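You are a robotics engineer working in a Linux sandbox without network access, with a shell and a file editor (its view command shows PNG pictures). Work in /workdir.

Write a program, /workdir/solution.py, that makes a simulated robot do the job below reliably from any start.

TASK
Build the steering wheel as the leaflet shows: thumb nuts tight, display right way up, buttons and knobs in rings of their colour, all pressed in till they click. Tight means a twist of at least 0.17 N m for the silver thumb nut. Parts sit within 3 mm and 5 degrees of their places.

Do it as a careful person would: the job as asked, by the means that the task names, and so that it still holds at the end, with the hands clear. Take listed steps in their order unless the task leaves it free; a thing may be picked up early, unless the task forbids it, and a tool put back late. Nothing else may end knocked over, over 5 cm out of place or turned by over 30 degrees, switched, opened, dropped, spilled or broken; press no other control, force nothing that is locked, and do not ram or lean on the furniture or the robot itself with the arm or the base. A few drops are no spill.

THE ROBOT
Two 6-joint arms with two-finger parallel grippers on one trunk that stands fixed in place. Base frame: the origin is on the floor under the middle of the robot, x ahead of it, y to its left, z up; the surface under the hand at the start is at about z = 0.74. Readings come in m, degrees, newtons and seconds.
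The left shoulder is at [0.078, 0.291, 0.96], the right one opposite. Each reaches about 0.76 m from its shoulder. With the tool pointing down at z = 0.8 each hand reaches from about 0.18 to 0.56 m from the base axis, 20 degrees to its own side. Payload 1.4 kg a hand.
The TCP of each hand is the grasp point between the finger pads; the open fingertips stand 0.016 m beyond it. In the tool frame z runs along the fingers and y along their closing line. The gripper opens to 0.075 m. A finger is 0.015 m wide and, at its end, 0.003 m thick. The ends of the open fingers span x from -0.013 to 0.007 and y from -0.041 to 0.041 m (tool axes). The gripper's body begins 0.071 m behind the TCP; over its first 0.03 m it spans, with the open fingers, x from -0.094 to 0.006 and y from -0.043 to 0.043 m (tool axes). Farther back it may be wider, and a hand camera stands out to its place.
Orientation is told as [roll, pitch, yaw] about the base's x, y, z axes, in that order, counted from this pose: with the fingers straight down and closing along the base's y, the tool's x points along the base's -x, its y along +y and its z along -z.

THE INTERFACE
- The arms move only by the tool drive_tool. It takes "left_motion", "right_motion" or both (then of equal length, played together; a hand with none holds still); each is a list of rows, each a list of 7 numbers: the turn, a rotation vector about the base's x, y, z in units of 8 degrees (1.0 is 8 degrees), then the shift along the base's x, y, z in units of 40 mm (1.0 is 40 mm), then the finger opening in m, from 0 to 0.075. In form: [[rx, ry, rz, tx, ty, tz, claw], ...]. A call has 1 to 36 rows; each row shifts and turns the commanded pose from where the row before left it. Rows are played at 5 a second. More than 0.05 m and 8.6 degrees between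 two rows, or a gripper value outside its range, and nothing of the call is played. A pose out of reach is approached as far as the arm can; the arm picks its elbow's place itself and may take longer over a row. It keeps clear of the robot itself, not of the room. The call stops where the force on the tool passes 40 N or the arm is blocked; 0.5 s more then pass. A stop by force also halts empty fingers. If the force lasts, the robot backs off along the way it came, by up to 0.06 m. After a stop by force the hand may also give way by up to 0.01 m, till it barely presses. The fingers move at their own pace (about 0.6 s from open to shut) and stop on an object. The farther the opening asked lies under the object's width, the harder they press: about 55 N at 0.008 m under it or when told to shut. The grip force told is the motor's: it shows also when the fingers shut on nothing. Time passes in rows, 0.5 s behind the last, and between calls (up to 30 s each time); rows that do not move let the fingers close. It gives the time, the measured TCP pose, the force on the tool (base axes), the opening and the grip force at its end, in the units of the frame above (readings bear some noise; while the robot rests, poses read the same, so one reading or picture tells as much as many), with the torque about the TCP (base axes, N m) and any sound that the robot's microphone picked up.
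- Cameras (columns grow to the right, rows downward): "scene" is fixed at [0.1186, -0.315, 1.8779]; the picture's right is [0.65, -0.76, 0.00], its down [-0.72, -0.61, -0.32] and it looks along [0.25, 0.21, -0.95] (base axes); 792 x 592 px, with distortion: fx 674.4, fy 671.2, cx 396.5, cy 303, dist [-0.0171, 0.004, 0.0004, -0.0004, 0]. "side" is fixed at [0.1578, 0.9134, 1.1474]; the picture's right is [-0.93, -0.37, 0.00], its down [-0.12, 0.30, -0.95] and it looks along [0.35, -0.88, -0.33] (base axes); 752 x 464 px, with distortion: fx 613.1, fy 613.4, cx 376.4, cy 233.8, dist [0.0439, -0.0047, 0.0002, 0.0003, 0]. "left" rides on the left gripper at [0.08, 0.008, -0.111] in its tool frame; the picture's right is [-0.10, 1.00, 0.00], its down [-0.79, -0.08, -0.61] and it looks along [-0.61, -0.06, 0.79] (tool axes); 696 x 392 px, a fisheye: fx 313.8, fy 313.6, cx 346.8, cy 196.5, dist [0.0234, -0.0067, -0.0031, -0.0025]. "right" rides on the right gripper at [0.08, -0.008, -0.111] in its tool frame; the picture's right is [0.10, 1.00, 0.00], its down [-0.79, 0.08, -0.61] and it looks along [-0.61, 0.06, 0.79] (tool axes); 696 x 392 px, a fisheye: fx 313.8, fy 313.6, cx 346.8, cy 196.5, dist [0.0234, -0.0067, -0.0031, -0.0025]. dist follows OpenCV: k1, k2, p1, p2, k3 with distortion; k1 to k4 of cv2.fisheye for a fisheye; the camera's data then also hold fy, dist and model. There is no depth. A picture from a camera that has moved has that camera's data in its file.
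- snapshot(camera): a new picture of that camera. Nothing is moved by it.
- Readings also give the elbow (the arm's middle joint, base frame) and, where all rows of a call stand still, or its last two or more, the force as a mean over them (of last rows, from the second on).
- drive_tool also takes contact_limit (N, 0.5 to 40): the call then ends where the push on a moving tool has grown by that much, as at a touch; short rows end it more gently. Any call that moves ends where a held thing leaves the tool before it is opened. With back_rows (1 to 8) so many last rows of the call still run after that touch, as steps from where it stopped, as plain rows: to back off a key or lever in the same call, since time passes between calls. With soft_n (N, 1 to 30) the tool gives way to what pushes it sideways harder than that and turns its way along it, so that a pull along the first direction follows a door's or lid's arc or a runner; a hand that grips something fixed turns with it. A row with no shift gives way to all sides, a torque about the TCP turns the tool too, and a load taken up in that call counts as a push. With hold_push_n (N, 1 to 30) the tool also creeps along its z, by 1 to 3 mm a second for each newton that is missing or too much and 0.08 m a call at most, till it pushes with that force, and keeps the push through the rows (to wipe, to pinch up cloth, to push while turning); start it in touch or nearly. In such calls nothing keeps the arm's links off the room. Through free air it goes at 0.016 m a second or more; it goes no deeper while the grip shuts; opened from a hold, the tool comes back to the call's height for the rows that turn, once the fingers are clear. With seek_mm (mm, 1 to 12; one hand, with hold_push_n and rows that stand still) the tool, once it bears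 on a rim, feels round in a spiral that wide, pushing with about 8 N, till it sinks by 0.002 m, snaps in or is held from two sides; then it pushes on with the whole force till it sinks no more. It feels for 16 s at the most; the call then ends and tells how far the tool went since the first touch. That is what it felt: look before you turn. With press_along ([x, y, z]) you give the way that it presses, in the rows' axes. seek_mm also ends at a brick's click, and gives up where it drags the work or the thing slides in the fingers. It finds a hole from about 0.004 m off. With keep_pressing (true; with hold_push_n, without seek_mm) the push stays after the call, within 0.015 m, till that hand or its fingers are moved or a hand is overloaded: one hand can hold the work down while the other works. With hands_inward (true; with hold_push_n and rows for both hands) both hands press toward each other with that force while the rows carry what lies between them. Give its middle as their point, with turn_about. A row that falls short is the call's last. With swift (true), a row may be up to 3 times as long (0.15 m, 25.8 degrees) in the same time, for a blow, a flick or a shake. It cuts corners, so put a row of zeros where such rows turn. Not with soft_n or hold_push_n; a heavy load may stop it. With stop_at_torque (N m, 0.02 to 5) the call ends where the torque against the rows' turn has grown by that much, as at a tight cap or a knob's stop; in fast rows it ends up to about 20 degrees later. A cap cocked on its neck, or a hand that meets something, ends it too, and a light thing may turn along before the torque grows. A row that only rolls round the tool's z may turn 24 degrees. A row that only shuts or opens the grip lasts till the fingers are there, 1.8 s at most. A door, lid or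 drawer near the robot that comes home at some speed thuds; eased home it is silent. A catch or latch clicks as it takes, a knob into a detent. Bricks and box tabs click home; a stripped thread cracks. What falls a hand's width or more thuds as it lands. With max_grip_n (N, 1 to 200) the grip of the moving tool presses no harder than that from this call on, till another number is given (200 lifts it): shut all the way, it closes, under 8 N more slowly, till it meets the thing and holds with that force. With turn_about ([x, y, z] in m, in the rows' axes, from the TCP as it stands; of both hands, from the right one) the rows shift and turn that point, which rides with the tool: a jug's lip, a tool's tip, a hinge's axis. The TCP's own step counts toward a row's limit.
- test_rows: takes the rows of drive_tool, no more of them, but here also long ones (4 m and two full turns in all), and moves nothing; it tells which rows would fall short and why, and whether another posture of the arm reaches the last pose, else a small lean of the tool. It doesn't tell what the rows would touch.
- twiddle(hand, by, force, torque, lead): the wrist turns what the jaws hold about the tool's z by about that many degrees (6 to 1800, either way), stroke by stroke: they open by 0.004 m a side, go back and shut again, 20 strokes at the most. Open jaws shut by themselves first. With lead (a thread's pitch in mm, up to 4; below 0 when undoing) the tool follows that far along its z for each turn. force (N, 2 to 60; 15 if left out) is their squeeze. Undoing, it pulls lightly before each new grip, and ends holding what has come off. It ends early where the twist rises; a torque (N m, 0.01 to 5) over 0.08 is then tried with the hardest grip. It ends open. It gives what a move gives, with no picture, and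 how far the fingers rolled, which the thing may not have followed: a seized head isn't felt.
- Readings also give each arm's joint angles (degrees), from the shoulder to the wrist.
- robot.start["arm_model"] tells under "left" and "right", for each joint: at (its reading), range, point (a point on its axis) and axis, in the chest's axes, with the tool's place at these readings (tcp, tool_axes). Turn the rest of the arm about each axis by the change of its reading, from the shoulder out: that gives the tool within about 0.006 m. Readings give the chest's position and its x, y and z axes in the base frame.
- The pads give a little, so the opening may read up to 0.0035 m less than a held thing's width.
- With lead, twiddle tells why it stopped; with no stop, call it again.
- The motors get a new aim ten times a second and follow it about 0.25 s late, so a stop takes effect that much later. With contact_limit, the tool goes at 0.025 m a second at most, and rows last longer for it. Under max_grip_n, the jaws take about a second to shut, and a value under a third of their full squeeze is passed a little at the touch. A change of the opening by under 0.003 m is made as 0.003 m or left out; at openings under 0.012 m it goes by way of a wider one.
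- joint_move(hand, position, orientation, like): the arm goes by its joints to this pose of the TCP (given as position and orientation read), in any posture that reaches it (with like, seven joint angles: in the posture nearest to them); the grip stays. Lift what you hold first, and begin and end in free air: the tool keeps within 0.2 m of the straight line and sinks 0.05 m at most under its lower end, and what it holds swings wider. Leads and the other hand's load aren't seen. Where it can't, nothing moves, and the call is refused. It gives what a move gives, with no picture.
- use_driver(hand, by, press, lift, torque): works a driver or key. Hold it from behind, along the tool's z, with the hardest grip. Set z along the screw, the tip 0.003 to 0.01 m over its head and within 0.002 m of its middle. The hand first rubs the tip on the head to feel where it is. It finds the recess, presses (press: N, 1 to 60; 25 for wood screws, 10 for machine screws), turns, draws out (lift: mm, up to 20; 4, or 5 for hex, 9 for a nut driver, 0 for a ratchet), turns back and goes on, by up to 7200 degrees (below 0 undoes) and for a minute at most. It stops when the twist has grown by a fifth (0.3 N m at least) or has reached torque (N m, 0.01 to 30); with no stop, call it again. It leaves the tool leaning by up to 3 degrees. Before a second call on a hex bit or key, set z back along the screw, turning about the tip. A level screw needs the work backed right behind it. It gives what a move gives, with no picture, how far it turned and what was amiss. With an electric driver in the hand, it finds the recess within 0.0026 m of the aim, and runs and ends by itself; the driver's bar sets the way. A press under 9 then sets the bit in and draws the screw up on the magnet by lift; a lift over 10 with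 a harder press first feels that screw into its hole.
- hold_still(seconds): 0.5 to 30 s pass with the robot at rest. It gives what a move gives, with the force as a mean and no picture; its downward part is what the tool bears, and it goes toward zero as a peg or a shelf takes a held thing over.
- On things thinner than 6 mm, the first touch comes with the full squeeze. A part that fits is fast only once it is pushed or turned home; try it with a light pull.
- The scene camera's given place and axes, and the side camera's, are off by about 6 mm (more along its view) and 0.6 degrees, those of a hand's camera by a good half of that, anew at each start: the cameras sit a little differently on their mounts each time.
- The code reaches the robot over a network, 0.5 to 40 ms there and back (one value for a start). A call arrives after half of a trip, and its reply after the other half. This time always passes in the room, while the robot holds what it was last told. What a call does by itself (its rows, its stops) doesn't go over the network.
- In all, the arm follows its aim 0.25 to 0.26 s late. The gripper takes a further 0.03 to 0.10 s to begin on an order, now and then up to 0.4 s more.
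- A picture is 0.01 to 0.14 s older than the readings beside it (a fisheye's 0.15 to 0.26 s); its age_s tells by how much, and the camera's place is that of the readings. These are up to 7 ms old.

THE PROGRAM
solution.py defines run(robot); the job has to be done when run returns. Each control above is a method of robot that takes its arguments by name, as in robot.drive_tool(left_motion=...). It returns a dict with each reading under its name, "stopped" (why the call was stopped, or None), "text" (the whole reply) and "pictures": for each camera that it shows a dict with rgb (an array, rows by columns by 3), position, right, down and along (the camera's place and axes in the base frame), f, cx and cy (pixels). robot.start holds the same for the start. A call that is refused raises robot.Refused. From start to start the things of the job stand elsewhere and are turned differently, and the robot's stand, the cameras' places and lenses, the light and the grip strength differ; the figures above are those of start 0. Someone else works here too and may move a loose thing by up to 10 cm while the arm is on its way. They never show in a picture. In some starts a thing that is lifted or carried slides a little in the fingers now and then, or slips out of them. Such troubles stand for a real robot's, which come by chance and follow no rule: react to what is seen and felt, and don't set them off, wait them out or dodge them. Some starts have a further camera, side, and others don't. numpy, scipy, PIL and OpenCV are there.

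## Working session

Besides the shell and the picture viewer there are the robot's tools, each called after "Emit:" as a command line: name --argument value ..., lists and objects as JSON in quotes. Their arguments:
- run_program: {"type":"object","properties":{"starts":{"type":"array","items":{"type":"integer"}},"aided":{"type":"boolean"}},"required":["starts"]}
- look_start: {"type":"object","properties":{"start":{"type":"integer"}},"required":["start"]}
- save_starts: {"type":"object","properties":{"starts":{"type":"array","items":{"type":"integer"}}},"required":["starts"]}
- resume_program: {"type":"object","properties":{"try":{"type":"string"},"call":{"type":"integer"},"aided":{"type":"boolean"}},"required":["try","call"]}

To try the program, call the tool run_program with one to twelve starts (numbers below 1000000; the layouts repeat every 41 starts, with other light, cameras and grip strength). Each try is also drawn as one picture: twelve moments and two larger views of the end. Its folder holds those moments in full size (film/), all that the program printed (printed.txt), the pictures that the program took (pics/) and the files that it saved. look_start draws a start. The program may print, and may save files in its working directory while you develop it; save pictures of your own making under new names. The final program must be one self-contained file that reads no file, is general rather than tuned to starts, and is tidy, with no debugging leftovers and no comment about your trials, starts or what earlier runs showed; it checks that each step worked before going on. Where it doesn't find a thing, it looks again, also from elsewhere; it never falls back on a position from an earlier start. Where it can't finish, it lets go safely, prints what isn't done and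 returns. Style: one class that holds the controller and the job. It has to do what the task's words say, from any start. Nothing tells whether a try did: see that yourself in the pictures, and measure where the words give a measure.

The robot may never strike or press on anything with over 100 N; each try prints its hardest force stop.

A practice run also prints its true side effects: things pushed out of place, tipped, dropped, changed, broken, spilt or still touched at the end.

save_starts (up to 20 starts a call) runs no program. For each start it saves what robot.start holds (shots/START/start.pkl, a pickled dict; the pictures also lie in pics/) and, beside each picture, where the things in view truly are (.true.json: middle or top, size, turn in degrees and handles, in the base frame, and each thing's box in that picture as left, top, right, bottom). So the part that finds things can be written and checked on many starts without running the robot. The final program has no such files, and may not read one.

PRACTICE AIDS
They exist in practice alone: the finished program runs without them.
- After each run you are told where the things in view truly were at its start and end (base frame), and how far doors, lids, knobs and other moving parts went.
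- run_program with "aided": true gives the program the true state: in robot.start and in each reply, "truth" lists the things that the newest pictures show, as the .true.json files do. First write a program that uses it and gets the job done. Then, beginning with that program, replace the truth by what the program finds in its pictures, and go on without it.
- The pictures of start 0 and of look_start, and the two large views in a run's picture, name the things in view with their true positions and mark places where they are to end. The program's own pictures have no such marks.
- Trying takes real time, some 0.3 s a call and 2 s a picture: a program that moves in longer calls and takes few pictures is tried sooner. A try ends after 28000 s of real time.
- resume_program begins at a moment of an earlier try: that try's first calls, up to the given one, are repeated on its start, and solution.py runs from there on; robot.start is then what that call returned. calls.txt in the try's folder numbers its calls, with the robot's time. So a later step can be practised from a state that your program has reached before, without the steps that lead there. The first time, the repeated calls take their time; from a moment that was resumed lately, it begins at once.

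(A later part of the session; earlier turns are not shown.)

View /workdir/v/a.png

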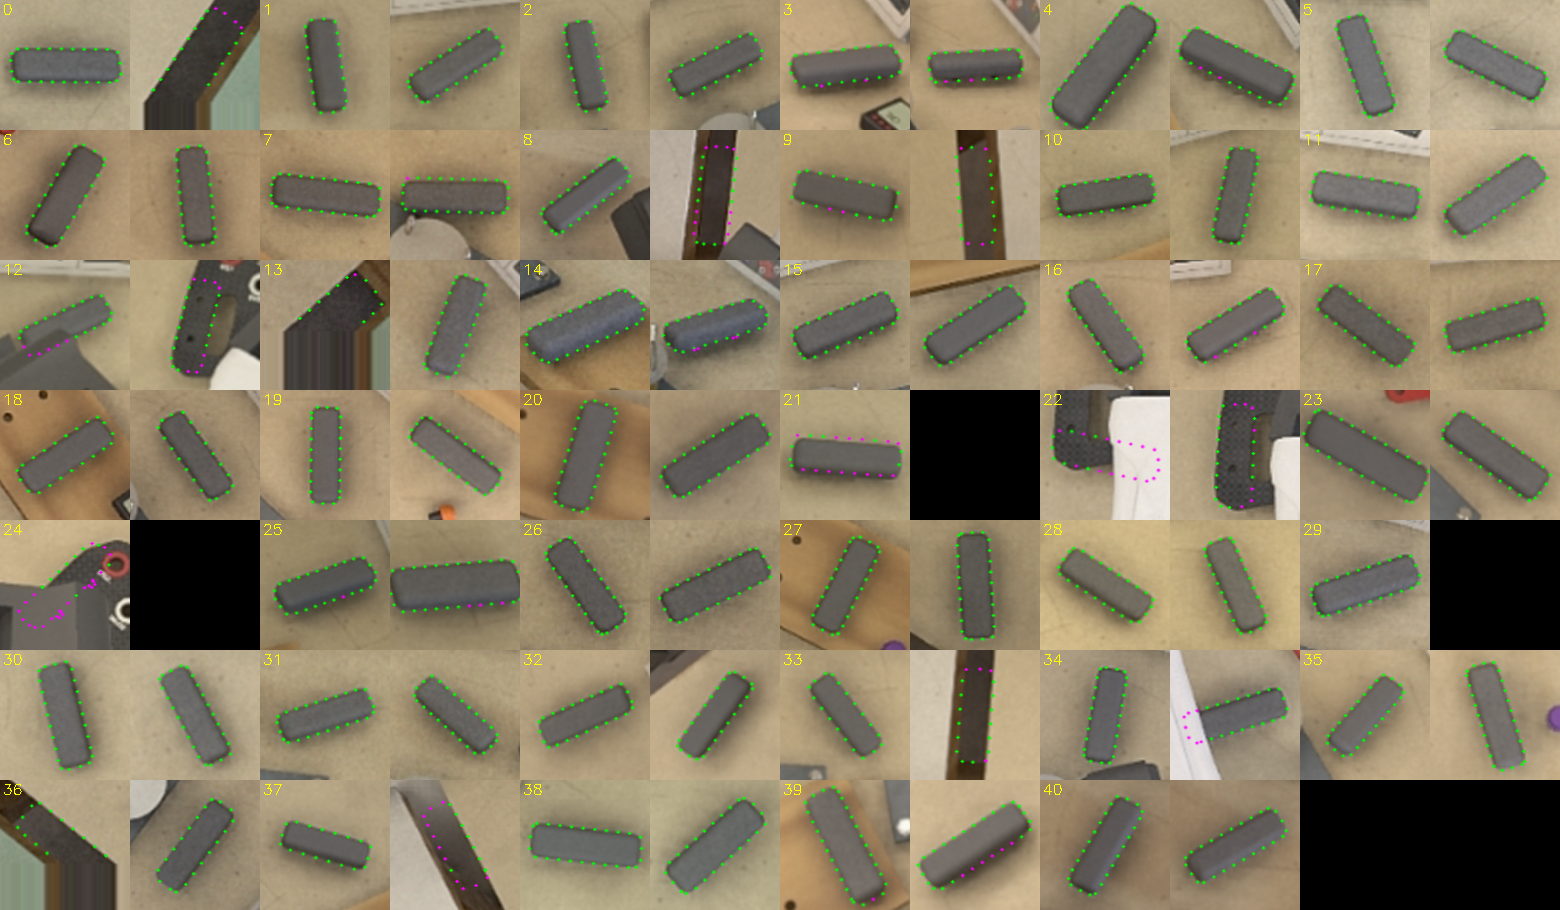

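```bash
cd /workdir && grep -n "====\|TROUBLE\|plan" runs/023_start42/log.txt | cut -c1-170 | head -30; dev/L 023 42 60 150 170 | grep -v "see . \(left\|right\) fingers" | head -120
```

```text
71:[46] ==== right grip aside t89
72:[46]   plan -> right cost 0.81 tool [ 500 -560  767 -106   16    0] rel pitch 16 w28.0 relay
79:[52]   plan -> right cost 0.81 tool [ 501 -560  767 -107   16    0] rel pitch 16 w28.0 relay
89:[64]   plan_load -> sqTrue w27.2 place [ 112 -630  748  -80    0] tool [ 112 -628  767  -80   16   -1]
98:[70] ==== paddle bar  t130
99:[70]   plan -> right cost 0.28 tool [ 526 -249  773  -30    8    0] rel pitch 8 w20.0 seat
104:[74]   plan -> right cost 0.28 tool [ 523 -248  773  -30    8    0] rel pitch 8 w20.0 seat
114:[83]   plan_load -> sqTrue w19.0 seat
189:[121] TROUBLE in insert the paddle bar does not go in
192:[122] TROUBLE in plan_load the paddle bar is held askew
201:[128] ==== paddle bar  t238
202:[128]   plan -> right cost 0.28 tool [ 524 -249  773  -30    8    0] rel pitch 8 w20.0 seat
207:[132]   plan -> right cost 0.28 tool [ 521 -250  773  -30    8    0] rel pitch 8 w20.0 seat
217:[141]   plan_load -> sqTrue w19.2 seat
277:[174] TROUBLE in confirm the paddle bar does not sit at its seat
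280:[175] ==== paddle bar  t319
281:[175]   plan -> right cost 0.25 tool [ 412 -523  792  -45    8    0] rel pitch 8 w20.0 seat
294:[183]   plan -> right cost 0.25 tool [ 418 -518  792  -44    8    0] rel pitch 8 w20.0 seat
298:[187] TROUBLE in approach the paddle bar does not show under the fingers
[60] d r n6 t116 [500 -560 767 -107 16 0] e51 {'contact_limit': 15} F [-0.5 -0.5 0.9] tz 0.03 w41.0 g0 
[61] d r n1 t116 [501 -561 767 -107 16 0] e51 F [0.2 -0.2 2.5] tz -0.02 w27.2 g59 
[62] d r n6 t118 [501 -561 795 -107 16 0] e47 F [0.9 -0.9 -1.2] tz 0.01 w27.2 g59 
[64] see r right grip ok 0.98 n142 [0.1 -0.6 -0.2 -0.4 -0.9 0.] sd [1.1 1.5 1.5 2.9 1.7 1.5] 
[64] plan_load -> sqTrue w27.2 place [112 -630 748 -80 0] tool [112 -628 767 -80 16 -1]
[64] lay_down 
[65] d r n16 t123 [111 -626 800 -81 16 -1] e123 F [0.2 -0.2 0.6] tz -0.04 w27.2 g59 
[66] see r right grip ok 0.99 n141 [0.1 -0.3 -0.3 -0. -0.1 -0.] sd [0.3 0.8 0.9 0.3 0.9 0.2] 
[67] d r n7 t125 [111 -628 782 -80 16 -1] e124 {'contact_limit': 15} F [0.2 0.5 0.1] tz -0.02 w27.2 g59 
[68] d r n8 t128 [111 -627 778 -80 16 -1] e124 {'hold_push_n': 1.5} F [0.1 0.5 0.4] tz -0.03 w27.2 g59 
[68] release 
[69] d r n1 t128 [111 -627 777 -80 16 -1] e124 F [0. -0.2 0.5] tz -0.01 w38.2 g0 
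[70] d r n6 t130 [112 -629 814 -80 16 -1] e122 F [-0.4 -0.3 -1.5] tz -0.03 w38.2 g0 
[70] ==== paddle bar t130
[70] plan -> right cost 0.28 tool [526 -249 773 -30 8 0] rel pitch 8 w20.0 seat
[71] d r n22 t136 [508 -210 917 46 10 0] e56 F [0.3 1.9 1.4] tz -0.04 w75.0 g0 
[72] spot r paddle bar 0.90 p0.98 e0.84 r0 [544 -159 762 -119 0] | true [543 -164 764] y-120 t0 bel-true [0.2 4.7 -0.] y-119 t0
[73] d r n12 t139 [479 -150 913 -13 9 0] e62 F [1.9 1.4 0.4] tz 0.02 w75.0 g0 
[74] see r paddle bar ok 0.97 n196 [0.7 1.4 0.3 0.4 -0.1 -0.2] sd [4.1 4.4 3.7 0.5 0.7 0.6] | true [543 -164 764] y-120 t0 bel-true [0.1 4.6 -0.] y-120 t0
[74] plan -> right cost 0.28 tool [523 -248 773 -30 8 0] rel pitch 8 w20.0 seat
[75] d r n8 t142 [521 -249 821 -29 8 0] e65 F [-3.7 -0.2 0.6] tz 0.03 w33.3 g0 
[76] see r paddle bar ok 0.89 n311 [0.7 -1.1 -0.8 0. 0.2 -0.1] sd [2.9 2.8 2.8 0.4 0.5 0.4] | true [543 -164 764] y-120 t0 bel-true [1. 3.8 -0.] y-120 t0
[77] d r n8 t144 [524 -250 797 -29 8 0] e67 {'contact_limit': 15} F [-1.7 -0.3 0.9] tz -0.01 w33.3 g0 
[78] see r paddle bar ok 0.86 n347 [-0.4 0.4 0.2 0.1 0.1 0.] sd [1.7 1.7 1.8 0.3 0.4 0.3] | true [543 -164 764] y-120 t0 bel-true [1.2 3.8 -0.] y-120 t0
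[79] d r n6 t146 [524 -250 786 -29 8 0] e68 {'contact_limit': 15} F [-0.9 0.1 1.5] tz 0.02 w33.3 g0 
[80] d r n6 t148 [524 -249 773 -29 8 0] e68 {'contact_limit': 15} F [0.9 0.7 1.2] tz 0.01 w33.3 g0 
[81] d r n1 t148 [524 -249 773 -29 8 0] e68 F [-1.9 -0.4 1.6] tz 0.0 w19.0 g59 
[82] d r n6 t150 [523 -250 801 -29 8 0] e66 F [0.8 0. -1.6] tz 0.02 w19.0 g59 
[83] see r paddle bar ok 0.86 n376 [-0.1 0.9 0.3 0.3 0.2 -0.3] sd [1.4 1.2 1.5 2. 2.7 1.5] | true [541 -165 790] y-120 t1 bel-true [1.2 5.4 1.2] y-120 t1
[83] plan_load -> sqTrue w19.0 seat
[84] d r n14 t154 [412 -523 874 -45 8 -1] e78 F [2.2 -0.6 -1.1] tz 0.01 w19.0 g59 
[85] see r paddle bar ok 0.81/0.82 n375 [0.1 0. -0. 0.2 0.1 0.1] sd [0.3 0.3 0.3 0.4 0.4 0.2] | true [452 -445 863] y-136 t1 bel-true [2.4 3.5 0.8] y-136 t1
[85] see r jig ok 0.85/0.88 n142 [-1. -1.1 2.4 -0.4 0. -0.1] sd [3.9 4. 3. 0.5 0.6 0.6] 
[85] look_at_work -> (([0.1, 1.2, 79.4]), 'tilt 1.1')
[86] d r n6 t156 [412 -522 855 -45 8 0] e82 {'contact_limit': 15} F [1.3 -0.4 0.3] tz 0.01 w19.0 g58 
[87] see r paddle bar ok 0.80/0.81 n372 [0.1 -0. -0. 0. -0. -0.] sd [0.3 0.3 0.3 0.4 0.4 0.2] | true [452 -445 848] y-136 t0 bel-true [3.1 3.9 -2.3] y-136 t0
[87] see r jig ok 0.81/0.82 n133 [-0.6 -0.7 0.7 -0.2 0.1 -0.2] sd [1.8 1.6 1.4 0.3 0.3 0.2] 
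[87] look_at_work -> (([0.4, 1.6, 63.]), 'tilt 0.4')
[88] d r n5 t159 [414 -524 847 -45 9 0] e83 {'contact_limit': 15} F [-0.9 -0.1 -0.5] tz -0.04 w19.0 g59 
[89] see r paddle bar ok 0.80/0.80 n372 [0.1 -0. 0. 0.1 0. -0.] sd [0.3 0.2 0.3 0.4 0.4 0.2] | true [453 -447 841] y-135 t1 bel-true [3.2 4.5 -3.6] y-135 t0
[89] see r jig ok 0.79/0.80 n128 [-1.1 -0.5 -0.4 -0.1 0.1 -0.1] sd [1.5 1.2 1.3 0.2 0.3 0.2] 
[89] look_at_work -> (([1.7, 0. , 55.8]), 'tilt 0.4')
[90] d r n8 t162 [414 -523 839 -45 9 0] e84 {'contact_limit': 15} F [0.9 -0.1 -0.2] tz -0.04 w19.0 g59 
[91] d r n4 t164 [413 -524 838 -45 9 0] e84 {'contact_limit': 15} F [-0.2 -0.2 -0.7] tz 0.01 w19.0 g59 
[92] d r n19 t168 [412 -523 830 -45 9 0] e85 {'hold_push_n': 3} F [-1. 0.3 2.] tz 0.01 w19.0 g59 
[93] see r paddle bar ok WIDE 0.65/0.75 n377 [0.4 -0.1 1.1 0.6 -0.1 -0.3] sd [2.9 2.9 4. 6.5 6.6 3.] | true [450 -446 825] y-136 t0 bel-true [4.2 4.9 -3.7] y-135 t1
[93] see r jig ok 0.75/0.78 n119 [-2.8 -0.5 1.5 -0. -0.1 -0.3] sd [3.8 3.7 3.4 0.5 0.7 0.5] 
[93] look_at_work -> (([1.5, 1.6, 37.8]), 'tilt 0.6')
[93] height_over_seat -> 38.0
[94] d r n2 t173 [412 -523 824 -45 8 1] e85 {'hold_push_n': 8, 'seek_mm': 5} F [-1.7 0. 6.4] tz -0.01 w19.0 g58 row 2: it sank and bears again, or is held from two sides 
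[95] see r paddle bar ok WIDE 0.10/0.72 n382 [0.4 -0.4 7.5 5. -0.2 -0.2] sd [2.9 2.9 4. 6.5 6.6 3.] | true [450 -447 828] y-136 t6 bel-true [4.3 5.5 -3.1] y-135 t7
[95] see r jig ok 0.74/0.77 n125 [-2.9 -0.8 1.8 -0.1 -0.1 -0.3] sd [3.9 4. 3.5 0.6 0.7 0.6] 
[95] look_at_work -> (([1.8, 1.7, 41.1]), 'tilt 6.7')
[95] height_over_seat -> 38.1
[96] d r n6 t176 [412 -523 824 -45 8 1] e85 {'hold_push_n': 2} F [0. -0.1 2.1] tz 0.01 w19.0 g59 
[97] d r n10 t179 [412 -524 857 -44 8 1] e80 F [1.7 -0.6 -1.6] tz 0.0 w19.0 g59 
[98] see r paddle bar ok WIDE 0.12/0.76 n382 [0.5 -0.4 7.5 5. -0.1 -0.3] sd [2.9 2.9 4. 6.5 6.6 3.] | true [449 -448 858] y-136 t6 bel-true [5.6 5.5 -0.9] y-135 t6
[98] see r jig ok 0.84/0.84 n144 [0.7 1.1 1.6 -0.1 -0. 0.1] sd [2.9 2.7 2.5 0.4 0.5 0.4] 
[98] look_at_work -> (([-1.4, -1.3, 73.5]), 'tilt 6.4')
[99] d r n9 t182 [411 -523 854 -44 11 -4] e86 {'contact_limit': 15} F [1.7 -1.5 -1.5] tz 0.03 w19.0 g58 
[100] see r paddle bar ok 0.78/0.78 n382 [0. 0. -0. -0. -0. 0.] sd [0.3 0.3 0.3 0.4 0.4 0.2] | true [447 -445 848] y-135 t1 bel-true [5. 4. -3.3] y-134 t1
[100] see r jig ok 0.81/0.81 n130 [-0.2 -0.2 0.2 -0.2 0.1 -0.2] sd [2.2 2.2 1.9 0.3 0.4 0.3] 
[100] look_at_work -> (([-3.4, 1.1, 62.5]), 'tilt 0.8')
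[101] d r n5 t185 [412 -523 846 -44 12 -4] e87 {'contact_limit': 15} F [-0.7 -0.4 -0.6] tz 0.04 w19.0 g59 
[102] see r paddle bar ok 0.77/0.77 n382 [0. -0. -0. 0. 0. -0.] sd [0.3 0.3 0.3 0.4 0.4 0.2] | true [450 -446 841] y-135 t1 bel-true [3.9 3.9 -4.2] y-135 t0
[102] see r jig ok 0.79/0.79 n126 [-0.8 0.2 -0.7 0. 0.2 -0.1] sd [1.5 1.2 1.1 0.2 0.3 0.2] 
[102] look_at_work -> (([-1.1, -0.1, 55.5]), 'tilt 0.2')
[103] d r n8 t188 [412 -523 838 -45 12 -4] e88 {'contact_limit': 15} F [-1.1 0. -0.1] tz 0.01 w19.0 g59 
[104] d r n19 t192 [413 -523 831 -45 12 -4] e89 {'hold_push_n': 3} F [-0.5 -0.3 2.] tz 0.02 w19.0 g59 
[105] see r paddle bar ok 0.74/0.74 n382 [0. 0. 0.4 0. -0.1 -0.1] sd [0.3 0.2 0.3 0.4 0.4 0.2] | true [450 -446 825] y-136 t1 bel-true [4.9 3.9 -4.] y-135 t0
[105] see r jig ok 0.68/0.73 n104 [-2.8 -1.2 0.4 0.1 -0. -0.1] sd [3.9 3.7 3.3 0.5 0.6 0.5] 
[105] look_at_work -> (([2. , 1.4, 38.6]), 'tilt 0.4')
[105] height_over_seat -> 38.9
[106] d r n2 t197 [412 -522 825 -45 13 -2] e91 {'hold_push_n': 8, 'seek_mm': 7} F [-0.5 -0.7 6.2] tz 0.05 w19.0 g59 row 2: it sank and bears again, or is held from two si
[107] see r paddle bar ok WIDE 0.08/0.74 n383 [-0.1 -0.1 6.1 4. -0. 0.] sd [2.9 2.9 4. 6.6 6.5 3.] | true [451 -446 827] y-136 t5 bel-true [4.1 3.7 -2.6] y-136 t5
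[107] see r jig ok 0.68/0.70 n110 [-3. -1.2 0.7 0. -0.1 -0.] sd [4.1 4. 3.5 0.5 0.7 0.6] 
[107] look_at_work -> (([2.5, 1.3, 41.6]), 'tilt 5.2')
[107] height_over_seat -> 39.1
[108] d r n6 t199 [412 -522 825 -45 13 -2] e91 {'hold_push_n': 2} F [-0.3 -0.3 1.6] tz 0.01 w19.0 g59 
[109] d r n10 t202 [412 -522 857 -45 12 -2] e87 F [0.5 0. -2.] tz -0.02 w19.0 g59 
[110] see r paddle bar ok WIDE 0.11/0.76 n382 [-0. -0.1 6. 4.1 -0. 0.] sd [2.9 2.9 4. 6.6 6.5 3.] | true [450 -446 858] y-136 t5 bel-true [4.9 3.9 -1.7] y-136 t5
[110] see r jig ok 0.85/0.85 n141 [0.6 -0. 0.7 -0.2 -0.1 -0.] sd [3. 2.7 2.5 0.4 0.5 0.4] 
[110] look_at_work -> (([-1.2, 0. , 73.6]), 'tilt 5.3')
[111] d r n8 t205 [411 -522 853 -44 14 -7] e89 {'contact_limit': 15} F [2.2 -1.6 -1.] tz 0.01 w19.0 g59 
[112] see r paddle bar ok 0.79/0.79 n380 [0. -0.1 -0. -0. 0. -0.] sd [0.3 0.3 0.3 0.4 0.4 0.3] | true [448 -445 847] y-135 t1 bel-true [4.4 4. -2.7] y-135 t1
[112] see r jig ok 0.78/0.78 n123 [0.1 -0.2 0.6 -0.1 -0. -0.] sd [2. 1.9 1.7 0.3 0.3 0.3] 
[112] look_at_work -> (([-3.3, 1.3, 61.8]), 'tilt 0.9')
[113] d r n5 t207 [413 -523 846 -44 15 -7] e91 {'contact_limit': 15} F [0.2 -0.9 -0.1] tz 0.0 w19.0 g59 
[114] see r paddle bar ok 0.78/0.78 n380 [0. -0. -0.1 -0. -0. -0.] sd [0.3 0.3 0.3 0.4 0.4 0.2] | true [450 -446 840] y-135 t1 bel-true [4.7 3.9 -3.5] y-135 t1
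[114] see r jig ok 0.71/0.74 n116 [-2. -0.3 -0.7 0.1 0.1 -0.] sd [1.6 1.5 1.3 0.2 0.3 0.2] 
[114] look_at_work -> (([0.6, 0.5, 55.2]), 'tilt 0.7')
[115] d r n8 t210 [413 -522 839 -45 15 -7] e92 {'contact_limit': 15} F [-0.8 -1.1 -1.5] tz 0.04 w19.0 g59 
[116] d r n19 t215 [412 -521 831 -45 15 -7] e92 {'hold_push_n': 3} F [-1.1 -0.2 2.1] tz 0.04 w19.0 g59 
[117] see r paddle bar ok 0.74/0.74 n383 [-0. 0. 0.1 -0.1 -0. -0.1] sd [0.3 0.2 0.3 0.4 0.4 0.2] | true [449 -445 825] y-136 t1 bel-true [5.5 4.1 -3.8] y-135 t1
[117] see r jig ok 0.66/0.68 n97 [-0.7 -0.1 -2.1 0.1 -0.1 0.3] sd [3.9 3.6 3.3 0.5 0.7 0.5] 
[117] look_at_work -> (([-0.5, 1.5, 41.3]), 'tilt 0.7')
[117] height_over_seat -> 40.4
[118] d r n2 t220 [412 -521 825 -45 15 -7] e93 {'hold_push_n': 8, 'seek_mm': 9} F [-1.7 0.1 6.3] tz 0.04 w19.2 g59 row 2: it sank and bears again, or is held from two sid
[119] see r paddle bar ok WIDE 0.14/0.71 n380 [0.5 -0.4 8.4 5.6 -0.1 -0.3] sd [2.9 2.9 4. 6.5 6.5 3.1] | true [450 -445 827] y-136 t5 bel-true [5. 3.7 -2.7] y-136 t6
[119] see r jig ok 0.62/0.65 n110 [-0.4 -0.1 -2.4 0.1 -0.2 0.4] sd [4.1 3.8 3.5 0.5 0.7 0.6] 
[119] look_at_work -> (([-0.2, 1.2, 44.6]), 'tilt 5.7')
[119] height_over_seat -> 39.4
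[120] d r n6 t223 [412 -521 825 -45 15 -7] e93 {'hold_push_n': 2} F [-0.5 -0.1 1.9] tz -0.01 w19.2 g59 
[121] d r n10 t225 [411 -521 855 -45 15 -7] e90 F [-0.2 -0.2 -2.8] tz 0.02 w19.2 g59 
[121] TROUBLE in insert the paddle bar does not go in
[121] recover 
[122] d r n6 t227 [412 -522 894 -45 15 -7] e84 F [0. -0.1 -2.5] tz 0.04 w19.2 g59 
[122] TROUBLE in plan_load the paddle bar is held askew
[122] lay_down 
[123] d r n14 t230 [523 -249 809 -29 15 -7] e69 F [-0.1 0.1 -0.9] tz -0.03 w19.2 g59 
[124] see r paddle bar ok WIDE 0.12/0.77 n380 [0.7 -0.3 8.3 5.3 1.4 -0.5] sd [3.5 2.1 4. 4.7 7.9 3.1] | true [541 -167 810] y-120 t5 bel-true [1.2 6.3 -1.4] y-120 t5
[125] d r n9 t233 [522 -249 787 -29 19 -11] e72 {'contact_limit': 15} F [-0.6 -0.4 -0.4] tz 0.05 w19.2 g59 
[126] d r n8 t235 [522 -249 782 -29 18 -11] e72 {'hold_push_n': 1.5} F [-0.8 -0.1 -0.2] tz 0.02 w19.2 g59 
[126] release 
[127] d r n1 t236 [523 -248 782 -29 19 -11] e72 F [0.1 -0.1 0.5] tz -0.01 w30.3 g0 
[128] d r n6 t238 [525 -248 817 -29 19 -11] e69 F [2.2 0.5 -0.4] tz 0.04 w30.3 g0 
[128] ==== paddle bar t238
[128] plan -> right cost 0.28 tool [524 -249 773 -30 8 0] rel pitch 8 w20.0 seat
[129] d r n14 t242 [506 -211 914 44 10 0] e58 F [-0.1 -0.5 0.] tz -0.04 w74.5 g0 
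[130] spot r paddle bar 0.90 p0.98 e0.85 r0 [542 -159 762 -119 0] | true [541 -168 764] y-120 t0 bel-true [1. 8.8 0.] y-119 t0
```

```bash
cd /workdir && cat dev/M | head -30; dev/M 023 42 85 89 93 175 cols=2 w=800
```

```text
#!/usr/bin/env python
"""M run start n n n ... [crop=x0,y0,x1,y1] [cols=3] [w=464]: montage of overlay pictures into v/a.png"""
import sys,glob,cv2,numpy as np
a=[x for x in sys.argv[1:] if '=' not in x]; o=dict(x.split('=') for x in sys.argv[1:] if '=' in x)
ims=[];run,start=a[0],a[1]
for n in a[2:]:
    if ':' in n: start,n=n.split(':')
    d=glob.glob(f'/workdir/runs/*{run}_start{start}')[0]
    if 'raw' in o:
        import os; A=sorted(int(os.path.basename(f)[1:5]) for f in glob.glob(d+'/s[0-9]*.pkl')); B=sorted((int(os.path.basename(f).split('_')[0]),f) for f in glob.glob(d+'/pics/*.png') if not os.path.basename(f).startswith('000_')); im=cv2.imread(B[len(B)-len(A)+A.index(int(n))][1]); im=cv2.resize((255*(im/255.)**.75).astype(np.uint8),None,fx=2,fy=2,interpolation=cv2.INTER_CUBIC)
    else: im=cv2.imread(f'{d}/o{int(n):04d}.jpg')
    if 'crop' in o: x0,y0,x1,y1=[2*int(v) for v in o['crop'].split(',')]; im=im[y0:y1,x0:x1]
    w=int(o.get('w',464)); im=cv2.resize(im,(w,im.shape[0]*w//im.shape[1]),interpolation=cv2.INTER_AREA)
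    cv2.putText(im,f'{start}:{n}',(4,14),0,.5,(0,255,255)); ims.append(im)
c=min(int(o.get('cols',3)),len(ims)); h=max(i.shape[0] for i in ims); ims=[np.pad(i,((0,h-i.shape[0]),(0,0),(0,0))) for i in ims]
ims+=[0*ims[0]]*(-len(ims)%c)
cv2.imwrite('/workdir/v/a.png',np.vstack([np.hstack(ims[i:i+c]) for i in range(0,len(ims),c)]))[ WARN:0@0.029] global loadsave.cpp:275 findDecoder imread_('/workdir/runs/023_start42/o0175.jpg'): can't open/read file: check file path/integrity
Traceback (most recent call last):
  File "/workdir/dev/M", line 13, in <module>
    w=int(o.get('w',464)); im=cv2.resize(im,(w,im.shape[0]*w//im.shape[1]),interpolation=cv2.INTER_AREA)
                                               ^^^^^^^^
AttributeError: 'NoneType' object has no attribute 'shape'
```

```bash
cd /workdir && dev/M 023 42 85 89 93 74 cols=2 w=850
```

```text
(no output)
```

View /workdir/v/a.png

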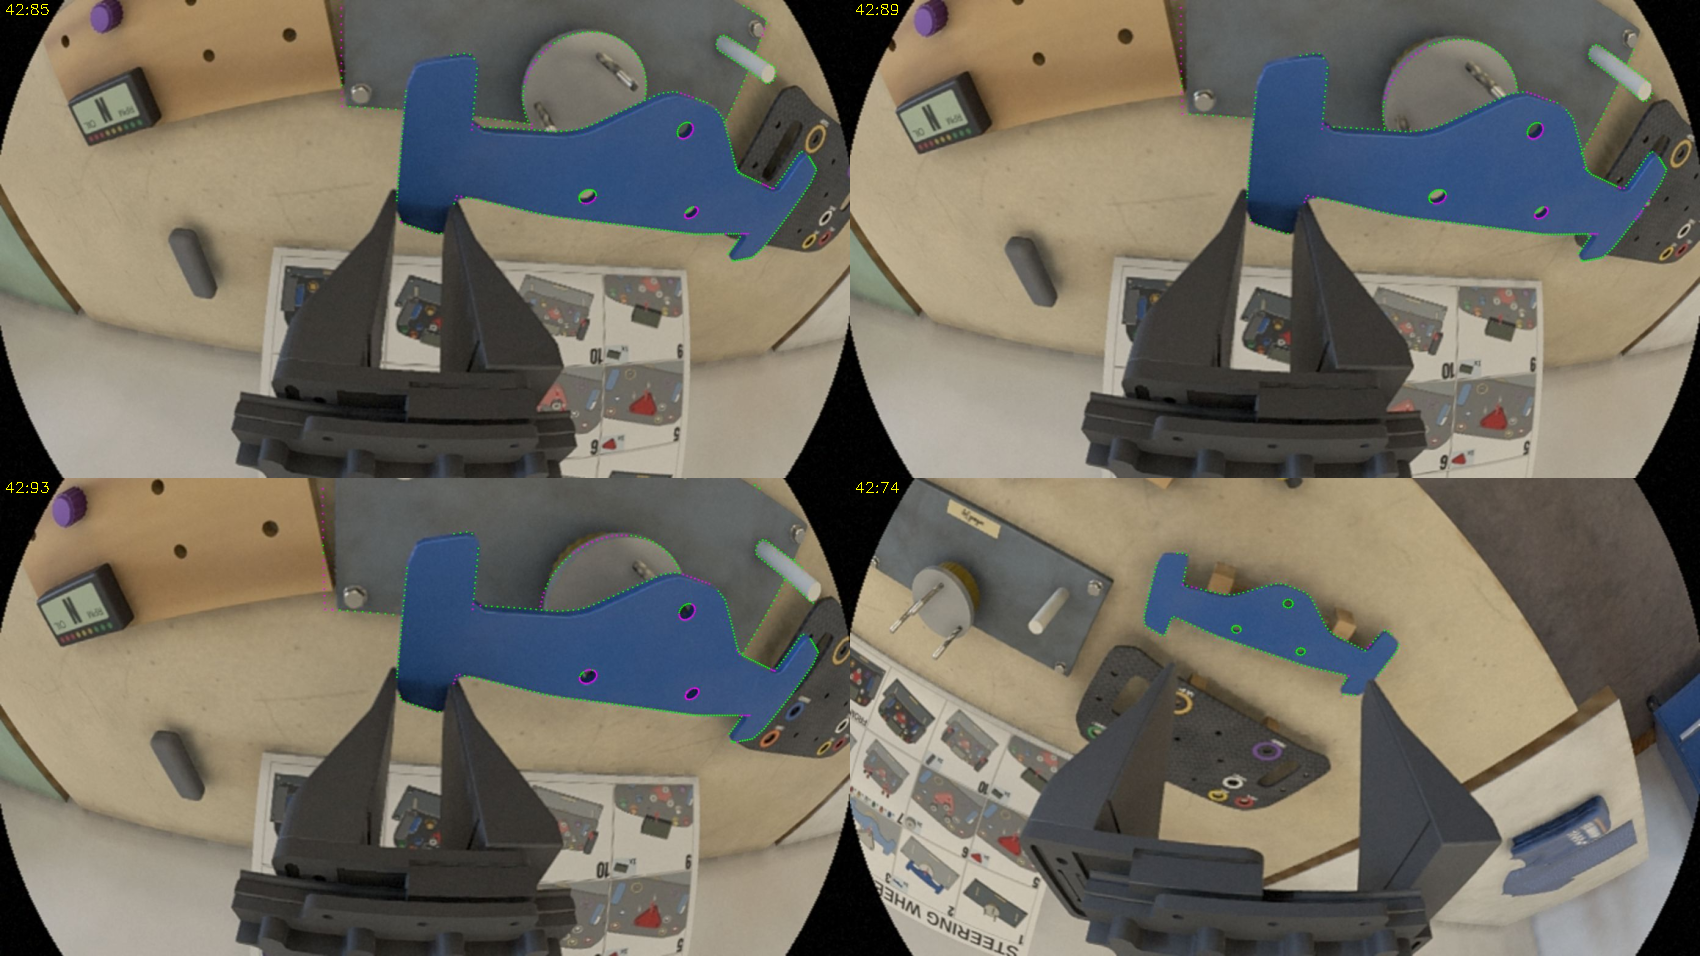

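```bash
cd /workdir && dev/M 023 42 85 89 93 crop=240,0,660,130 cols=1 w=1500; dev/L 023 42 0 46 150 | grep "jig"
```

```text
[0] search ['jig', 'rack', 'tray', 'leaflet']
[3] spot s jig 0.74 p0.77 e0.93 r0 [457 -439 740 -135 0] 
[6] see l jig NO 0.13/0.36 n299 [7. 0.7 4.5 -1.2 -0.9 0.7] sd [30.3 22.4 37.5 3.3 2.5 3.] 
[8] see l jig NO 0.15/0.19 n265 [31.8 -11.1 -3.7 -0.8 -3.4 1.8] sd [29.2 22.9 37.5 3.5 2.1 2.9] 
[10] see l jig NO 0.18/0.45 n246 [20.3 -8.7 -2.1 -3. 3.8 1.3] sd [29.9 24.4 38. 3.5 2.1 2.9] 
[12] see l jig NO 0.18/0.29 n310 [13.9 -10.1 -2.4 0.6 -2.5 1.9] sd [29.8 21.7 37.8 3.3 2.4 3.] 
[14] see l jig NO 0.16/0.36 n281 [2.9 -4.7 1.5 1.7 -6.2 -1.] sd [30.8 20.6 37.6 3. 2.8 2.9] 
[17] see l jig NO 0.18/0.18 n265 [0.8 4.9 4.2 -1.4 -0.3 -0.6] sd [31.5 19.2 35.9 2.7 3.2 2.8] 
[31] see r jig ok 0.98 n254 [-7.3 -9.7 -1.5 -0.5 0.8 -0.9] sd [24.2 20.8 18.9 2.2 3.4 3.] 
[33] see r jig ok 0.89 n243 [0.3 -0.3 0.9 0.3 -0.1 0.] sd [4.4 4.1 3.7 0.6 0.7 0.6] 
[35] see r jig ok 0.85/0.85 n278 [-1.2 -0.7 2.7 -0.8 -0.2 0.4] sd [4.7 3.8 3.5 0.5 0.8 0.6] 
[37] see r jig ok 0.78/0.79 n391 [0.3 0.3 0.1 0.5 -0.1 -0.3] sd [5. 3.9 4. 0.5 1. 0.6] 
[39] see r jig ok 0.79/0.79 n367 [-2.5 -0. -1.1 0.1 0.5 -0.1] sd [2.1 1.8 1.7 0.3 0.4 0.3] 
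[41] see r jig ok 0.92 n245 [-2.4 2.3 -0.7 0.3 0.4 -0.2] sd [4.5 3.9 3.4 0.5 0.7 0.6] 
```

View /workdir/v/a.png

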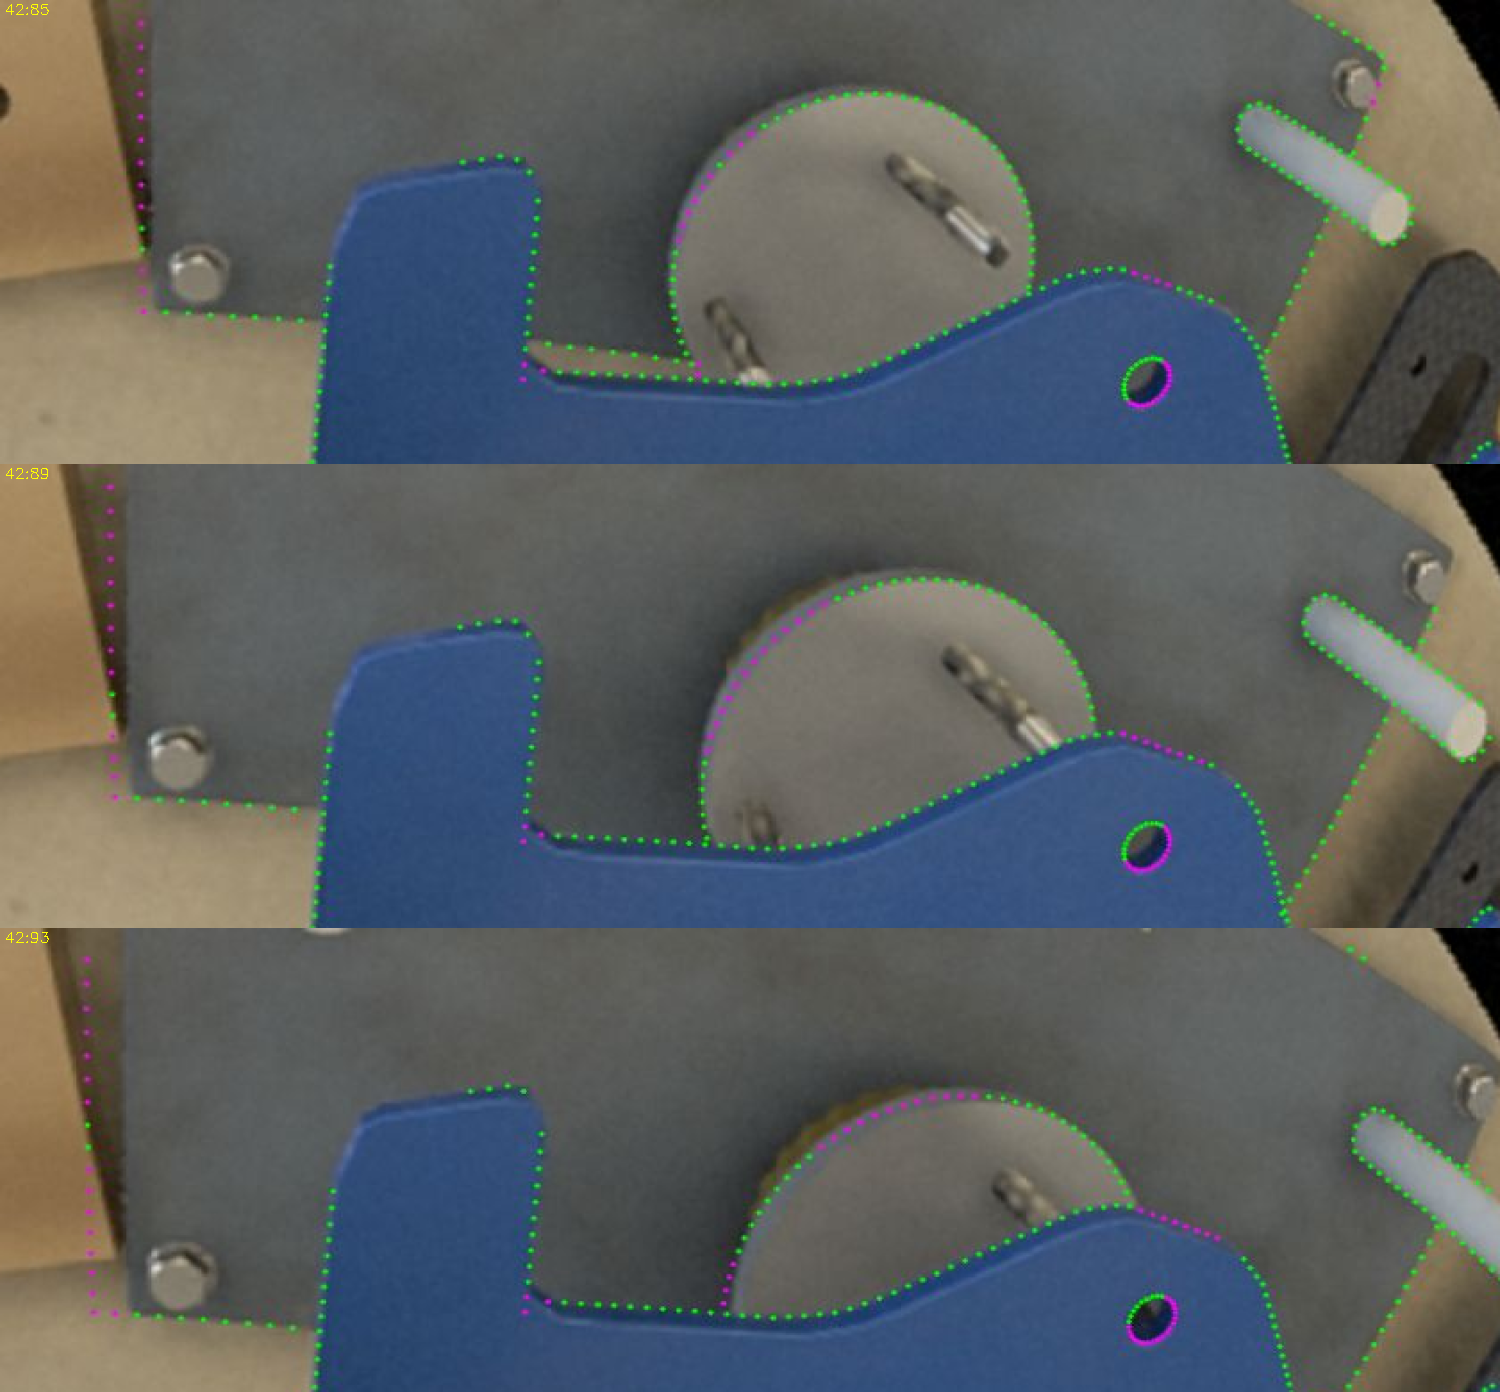

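```bash
cd /workdir && cat dev/ins.py | head -40; python dev/ins.py 023 bar spacer wheel clamp 2>&1 | cut -c1-200 | head -70
```

```text
import sys,glob,re,collections
R=collections.defaultdict(list)
for d in sorted(glob.glob(f'runs/*{sys.argv[1]}_start*')):
    s=d.split('start')[1]; name=None; seq=[]; pitch=None
    def flush():
        global seq
        if seq: R[name.split()[-1] if 'nut' not in name else 'nut'].append(f"{s}:p{pitch} "+' '.join(seq))
        seq=[]
    for l in open(d+'/log.txt',errors='ignore'):
        if '====' in l: flush(); name=re.search(r'==== (.*?) +(aside )?t\d',l).group(1)
        m=re.search(r'rel pitch (\d+)',l)
        if m: pitch=m.group(1)
        if 'seek_mm' in l: seq.append('S')
        m=re.search(r'height_over_seat -> (\S+)',l)
        if m: seq.append('%.0f'%float(m.group(1)))
        if 'HEARD' in l and 'snap' in l: seq.append('!')
        if 'TROUBLE' in l and seq: seq.append('T')
    flush()
for k,v in R.items():
    if k in sys.argv[2:]:
        easy=[x for x in v if 'S' not in x and 'T' not in x]
        print(k,len(v),'easy',len(easy),collections.Counter(int(re.search(r'p(\d+)',x).group(1))//10*10 for x in easy)); print('  ',' | '.join(x for x in v if x not in easy))
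bar 12 easy 3 Counter({20: 3})
   41:p16 25 S 2 | 42:p8 38 S 38 39 S 39 40 S 39 T T | 42:p8 39 S 40 39 S 9 T | 44:p4 26 S 3 | 50:p16 21 S 0 | 54:p12 25 S 4 | 65:p16 42 S 42 44 S -14 | 67:p16 24 S 4 | 68:p8 43 S -0
spacer 10 easy 4 Counter({30: 3, 20: 1})
   41:p12 23 S -1 | 44:p12 42 S 42 24 S -1 | 50:p20 20 S -0 | 54:p12 37 S 0 | 65:p24 20 S -0 | 68:p20 17 S 2
```

```bash
cd /workdir && python dev/ins.py 023 plate nut button knob display grip 2>&1 | cut -c1-1500
```

```text
plate 18 easy 11 Counter({30: 5, 20: 3, 40: 2, 10: 1})
   41:p8 14 S 6 | 44:p8 14 S 2 | 44:p0 9 S 0 | 65:p12 24 S 28 11 S -1 | 65:p8 10 S 1 | 68:p8 13 S 6 | 68:p20 8 S 0
nut 25 easy 12 Counter({30: 4, 10: 4, 20: 4})
   43:p36 6 T | 44:p16 11 S 4 | 50:p20 6 T | 50:p16 7 T | 65:p8 12 S 6 | 65:p12 12 S 6 | 67:p32 7 T | 68:p20 12 S 4 | 68:p16 12 S 5 | 68:p20 11 S 5 | 80:p36 13 S 9 T | 80:p40 4 T | 81:p32 13 S 13 6
button 47 easy 24 Counter({50: 12, 60: 5, 40: 3, 70: 2, 30: 1, 10: 1})
   43:p58 -0 T | 43:p66 12 S 3 T | 43:p70 40 S 47 T | 44:p66 12 S 1 ! | 50:p70 17 S 6 ! | 50:p50 11 S 6 ! | 65:p46 11 S 10 12 S 6 ! | 65:p70 10 S 5 ! | 65:p50 7 T | 67:p70 12 S 2 ! | 67:p66 13 S 3 ! | 67:p70 11 S 2 ! | 67:p66 12 S -2 ! | 67:p70 12 S 2 ! | 68:p66 11 S 2 ! | 68:p62 12 S ! | 68:p70 12 S 2 ! | 68:p28 12 S 1 ! | 80:p66 13 S 2 ! | 80:p62 11 S -3 ! | 81:p66 10 S -0 ! | 81:p48 10 S 0 ! | 81:p70 11 S 8 9 S 2 !
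knob 17 easy 10 Counter({0: 3, 20: 3, 30: 2, 10: 2})
   43:p24 8 S 1 ! | 44:p8 7 S 1 ! | 65:p8 5 S 1 ! | 67:p40 7 S -0 ! | 81:p28 8 S 1 ! | 81:p16 7 S 7 T | 81:p46 9 S 8 10 S 4 !
display 10 easy 3 Counter({50: 3})
   44:p40 8 S 3 ! | 65:p24 8 S 3 ! | 68:p29 8 S 4 ! | 80:p50 8 S 8 8 S 7 7 S 12 T T | 80:p50 8 S 6 8 S 6 8 S 6 T T | 80:p50 8 S 7 8 S 7 7 S 8 T | 81:p49 8 S 7 7 S 1 !
grip 15 easy 5 Counter({10: 2, 30: 1, 0: 1, 50: 1})
   43:p24 8 S 1 ! | 43:p24 8 S 1 ! | 44:p20 7 S 1 ! | 65:p20 8 S 1 ! | 65:p8 5 S -1 ! | 67:p20 6 S 0 ! | 67:p28 2 ! T | 68:p8 6 S 6 13 S 17 6 S 11 T | 68:p12 6 S 6 5 S -0 ! | 80:p24 7 S 1 !
```

```bash
cd /workdir && grep -n "====\|TROUBLE\|plan" runs/023_start49/log.txt | cut -c1-170 | head -30; dev/L 023 49 88 112 170 | grep -v "see . \(left\|right\) fingers" | head -60
```

```text
47:[19] ==== left grip aside t48
48:[19]   plan -> None
54:[28]   plan -> left cost 1.16 tool [656 553 766   0  48   0] rel pitch 48 w28.0 relay
60:[37] TROUBLE in approach the left grip does not show under the fingers
63:[38] ==== paddle bar  t80
64:[38]   plan -> right cost 0.36 tool [207 140 773 -25   0   0] rel pitch 0 w20.0 seat
89:[58]   plan -> right cost 0.38 tool [202 138 772 -26  -4   0] rel pitch 4 w20.0 seat
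99:[67]   plan_load -> sqTrue w19.3 seat
115:[78] TROUBLE in insert the paddle bar cannot be brought over its seat
118:[79] TROUBLE in plan_load the paddle bar is held askew
128:[86] ==== paddle bar  t188
129:[86]   plan -> right cost 0.38 tool [203 137 772 -26  -4   0] rel pitch 4 w20.0 seat
135:[93]   plan -> right cost 0.37 tool [201 132 773 -25  -4   0] rel pitch 4 w20.0 seat
145:[102]   plan_load -> sqTrue w19.3 seat
161:[112] TROUBLE in insert the paddle bar cannot be brought over its seat
164:[113] TROUBLE in plan_load the paddle bar is held askew
174:[120] ==== paddle bar  t263
175:[120]   plan -> right cost 0.37 tool [202 131 773 -25  -4   0] rel pitch 4 w20.0 seat
181:[127]   plan -> right cost 0.37 tool [200 126 773 -23  -4   0] rel pitch 4 w20.0 seat
191:[136]   plan_load -> sqTrue w19.3 seat
207:[145] TROUBLE in insert the paddle bar cannot be brought over its seat
210:[146] TROUBLE in plan_load the paddle bar is held askew
[89] spot r paddle bar 0.71 p0.81 e0.74 r0 [211 222 762 -115 0] | true [218 222 764] y-114 t0 bel-true [-6.9 0.6 0.1] y-115 t0
[90] d r n22 t200 [137 173 901 30 20 0] e62 F [-0.1 3.4 0.] tz 0.0 w74.9 g0 
[92] d r n15 t204 [193 135 900 73 20 0] e79 F [0.4 3.2 -0.8] tz -0.03 w74.9 g0 
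[93] see r paddle bar ok 0.72/0.72 n201 [2.8 3.4 3.1 0.5 0. -0.3] sd [5.5 4.6 4.6 0.7 0.5 0.8] | true [218 222 764] y-114 t0 bel-true [-5.3 1.1 0.1] y-115 t0
[93] plan -> right cost 0.37 tool [201 132 773 -25 -4 0] rel pitch 4 w20.0 seat
[94] d r n17 t209 [202 133 815 -24 -3 0] e75 F [0.4 3.1 -0.6] tz -0.03 w32.9 g0 
[95] see r paddle bar ok 0.65/0.65 n313 [0.6 -0.4 2.4 0.3 0.3 -0.3] sd [4.5 3.5 4.1 0.6 0.5 0.6] | true [218 222 764] y-114 t0 bel-true [-4.9 0.4 0.1] y-115 t0
[96] d r n7 t211 [202 133 799 -25 -3 1] e78 {'contact_limit': 15} F [0.3 -0.1 0.5] tz 0.04 w32.9 g0 
[97] see r paddle bar ok 0.58/0.58 n333 [-1.2 -0.6 -1.2 -0.1 0.1 0.3] sd [1.6 1.6 2. 0.3 0.3 0.3] | true [218 222 764] y-114 t0 bel-true [-4.9 0.4 0.1] y-115 t0
[98] d r n6 t214 [202 131 784 -25 -4 0] e79 {'contact_limit': 15} F [0.1 -0.6 1.4] tz 0.0 w32.9 g0 
[99] d r n6 t215 [203 130 774 -25 -4 0] e80 {'contact_limit': 15} F [0.2 -0.3 0.8] tz 0.01 w32.9 g0 
[100] d r n1 t216 [203 131 774 -25 -4 0] e80 F [-0.4 -1.1 1.4] tz -0.02 w19.3 g57 
[101] d r n6 t218 [203 129 802 -25 -4 0] e78 F [0.8 0.1 -2.6] tz -0.01 w19.3 g56 
[102] see r paddle bar ok 0.68/0.69 n365 [-1. 0.7 -0. 0.1 0.2 0.5] sd [1.4 1.1 1.5 1.9 2.8 1.5] | true [218 220 789] y-114 t1 bel-true [-5.3 0.9 2.3] y-115 t1
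[102] plan_load -> sqTrue w19.3 seat
[103] d r n18 t223 [459 -180 877 -1 -4 0] e56 F [0.2 0.4 -0.6] tz -0.02 w19.1 g56 
[104] see r paddle bar ok WIDE 0.26/0.75 n336 [5.3 0.3 -13.8 -0.1 -29.2 -0.8] sd [4. 0.8 4. 2. 9. 3.] | true [441 -90 857] y-91 t29 bel-true [-6.6 -1.7 -2.7] y-91 t29
[104] see r jig ok 0.94 n153 [-2.9 -1.4 -2.1 -0.2 0.4 0.2] sd [4.2 3.5 3. 0.4 0.7 0.6] 
[104] look_at_work -> (([5.9, 6. , 75.]), 'tilt 28.9')
[105] d r n28 t229 [417 -196 848 -1 -21 0] e54 {'contact_limit': 15} F [1.9 0.3 -1.8] tz 0.02 w19.1 g56 
[107] see r paddle bar ok 0.84/0.84 n336 [0.1 0. -0.1 -0.1 0.1 -0.1] sd [0.3 0.3 0.4 0.3 0.5 0.2] | true [391 -105 832] y-91 t12 bel-true [-5. -2.9 -0.1] y-91 t12
[107] see r jig ok 0.84/0.85 n178 [-2.1 -2. 0.3 -0.3 0.4 -0.3] sd [2.4 2.1 2. 0.3 0.4 0.4] 
[107] look_at_work -> (([-43.5, -9.7, 49.5]), 'tilt 12.1')
[108] d r n11 t234 [409 -196 838 -1 -24 0] e56 {'contact_limit': 15} F [1.2 0.8 -1.7] tz 0.02 w19.1 g56 
[109] see r paddle bar ok 0.83/0.84 n336 [0.1 0. -0.1 -0. 0. -0.] sd [0.3 0.2 0.3 0.2 0.5 0.2] | true [382 -106 824] y-91 t9 bel-true [-4.3 -1.1 0.1] y-91 t9
[109] see r jig ok 0.86 n158 [0. 0.2 0.2 -0.1 -0. 0.] sd [1.2 0.9 1.2 0.2 0.3 0.2] 
[109] look_at_work -> (([-53.3, -10.3, 42.1]), 'tilt 9.3')
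[110] d r n20 t237 [409 -197 832 -1 -24 1] e55 {'contact_limit': 15} F [-2. 0.2 -0.2] tz -0.02 w19.1 g56 {'right hand out of reach,': 'row 9 (row 9: joint 4 at its end (1
[111] d r n26 t242 [399 -199 824 -1 -27 1] e57 {'contact_limit': 15} F [-1.5 -1.2 -0.7] tz -0.03 w19.1 g56 {'right hand out of reach,': 'row 22 (row 22: joint 4 at its en
[112] d r n19 t243 [395 -199 823 -1 -28 1] e58 {'contact_limit': 15} F [1.2 0.9 -0.6] tz 0.01 w19.1 g56 {'right hand out of reach,': 'row 3 (row 3: joint 4 at its end (1 
[112] TROUBLE in insert the paddle bar cannot be brought over its seat
[112] recover 
```

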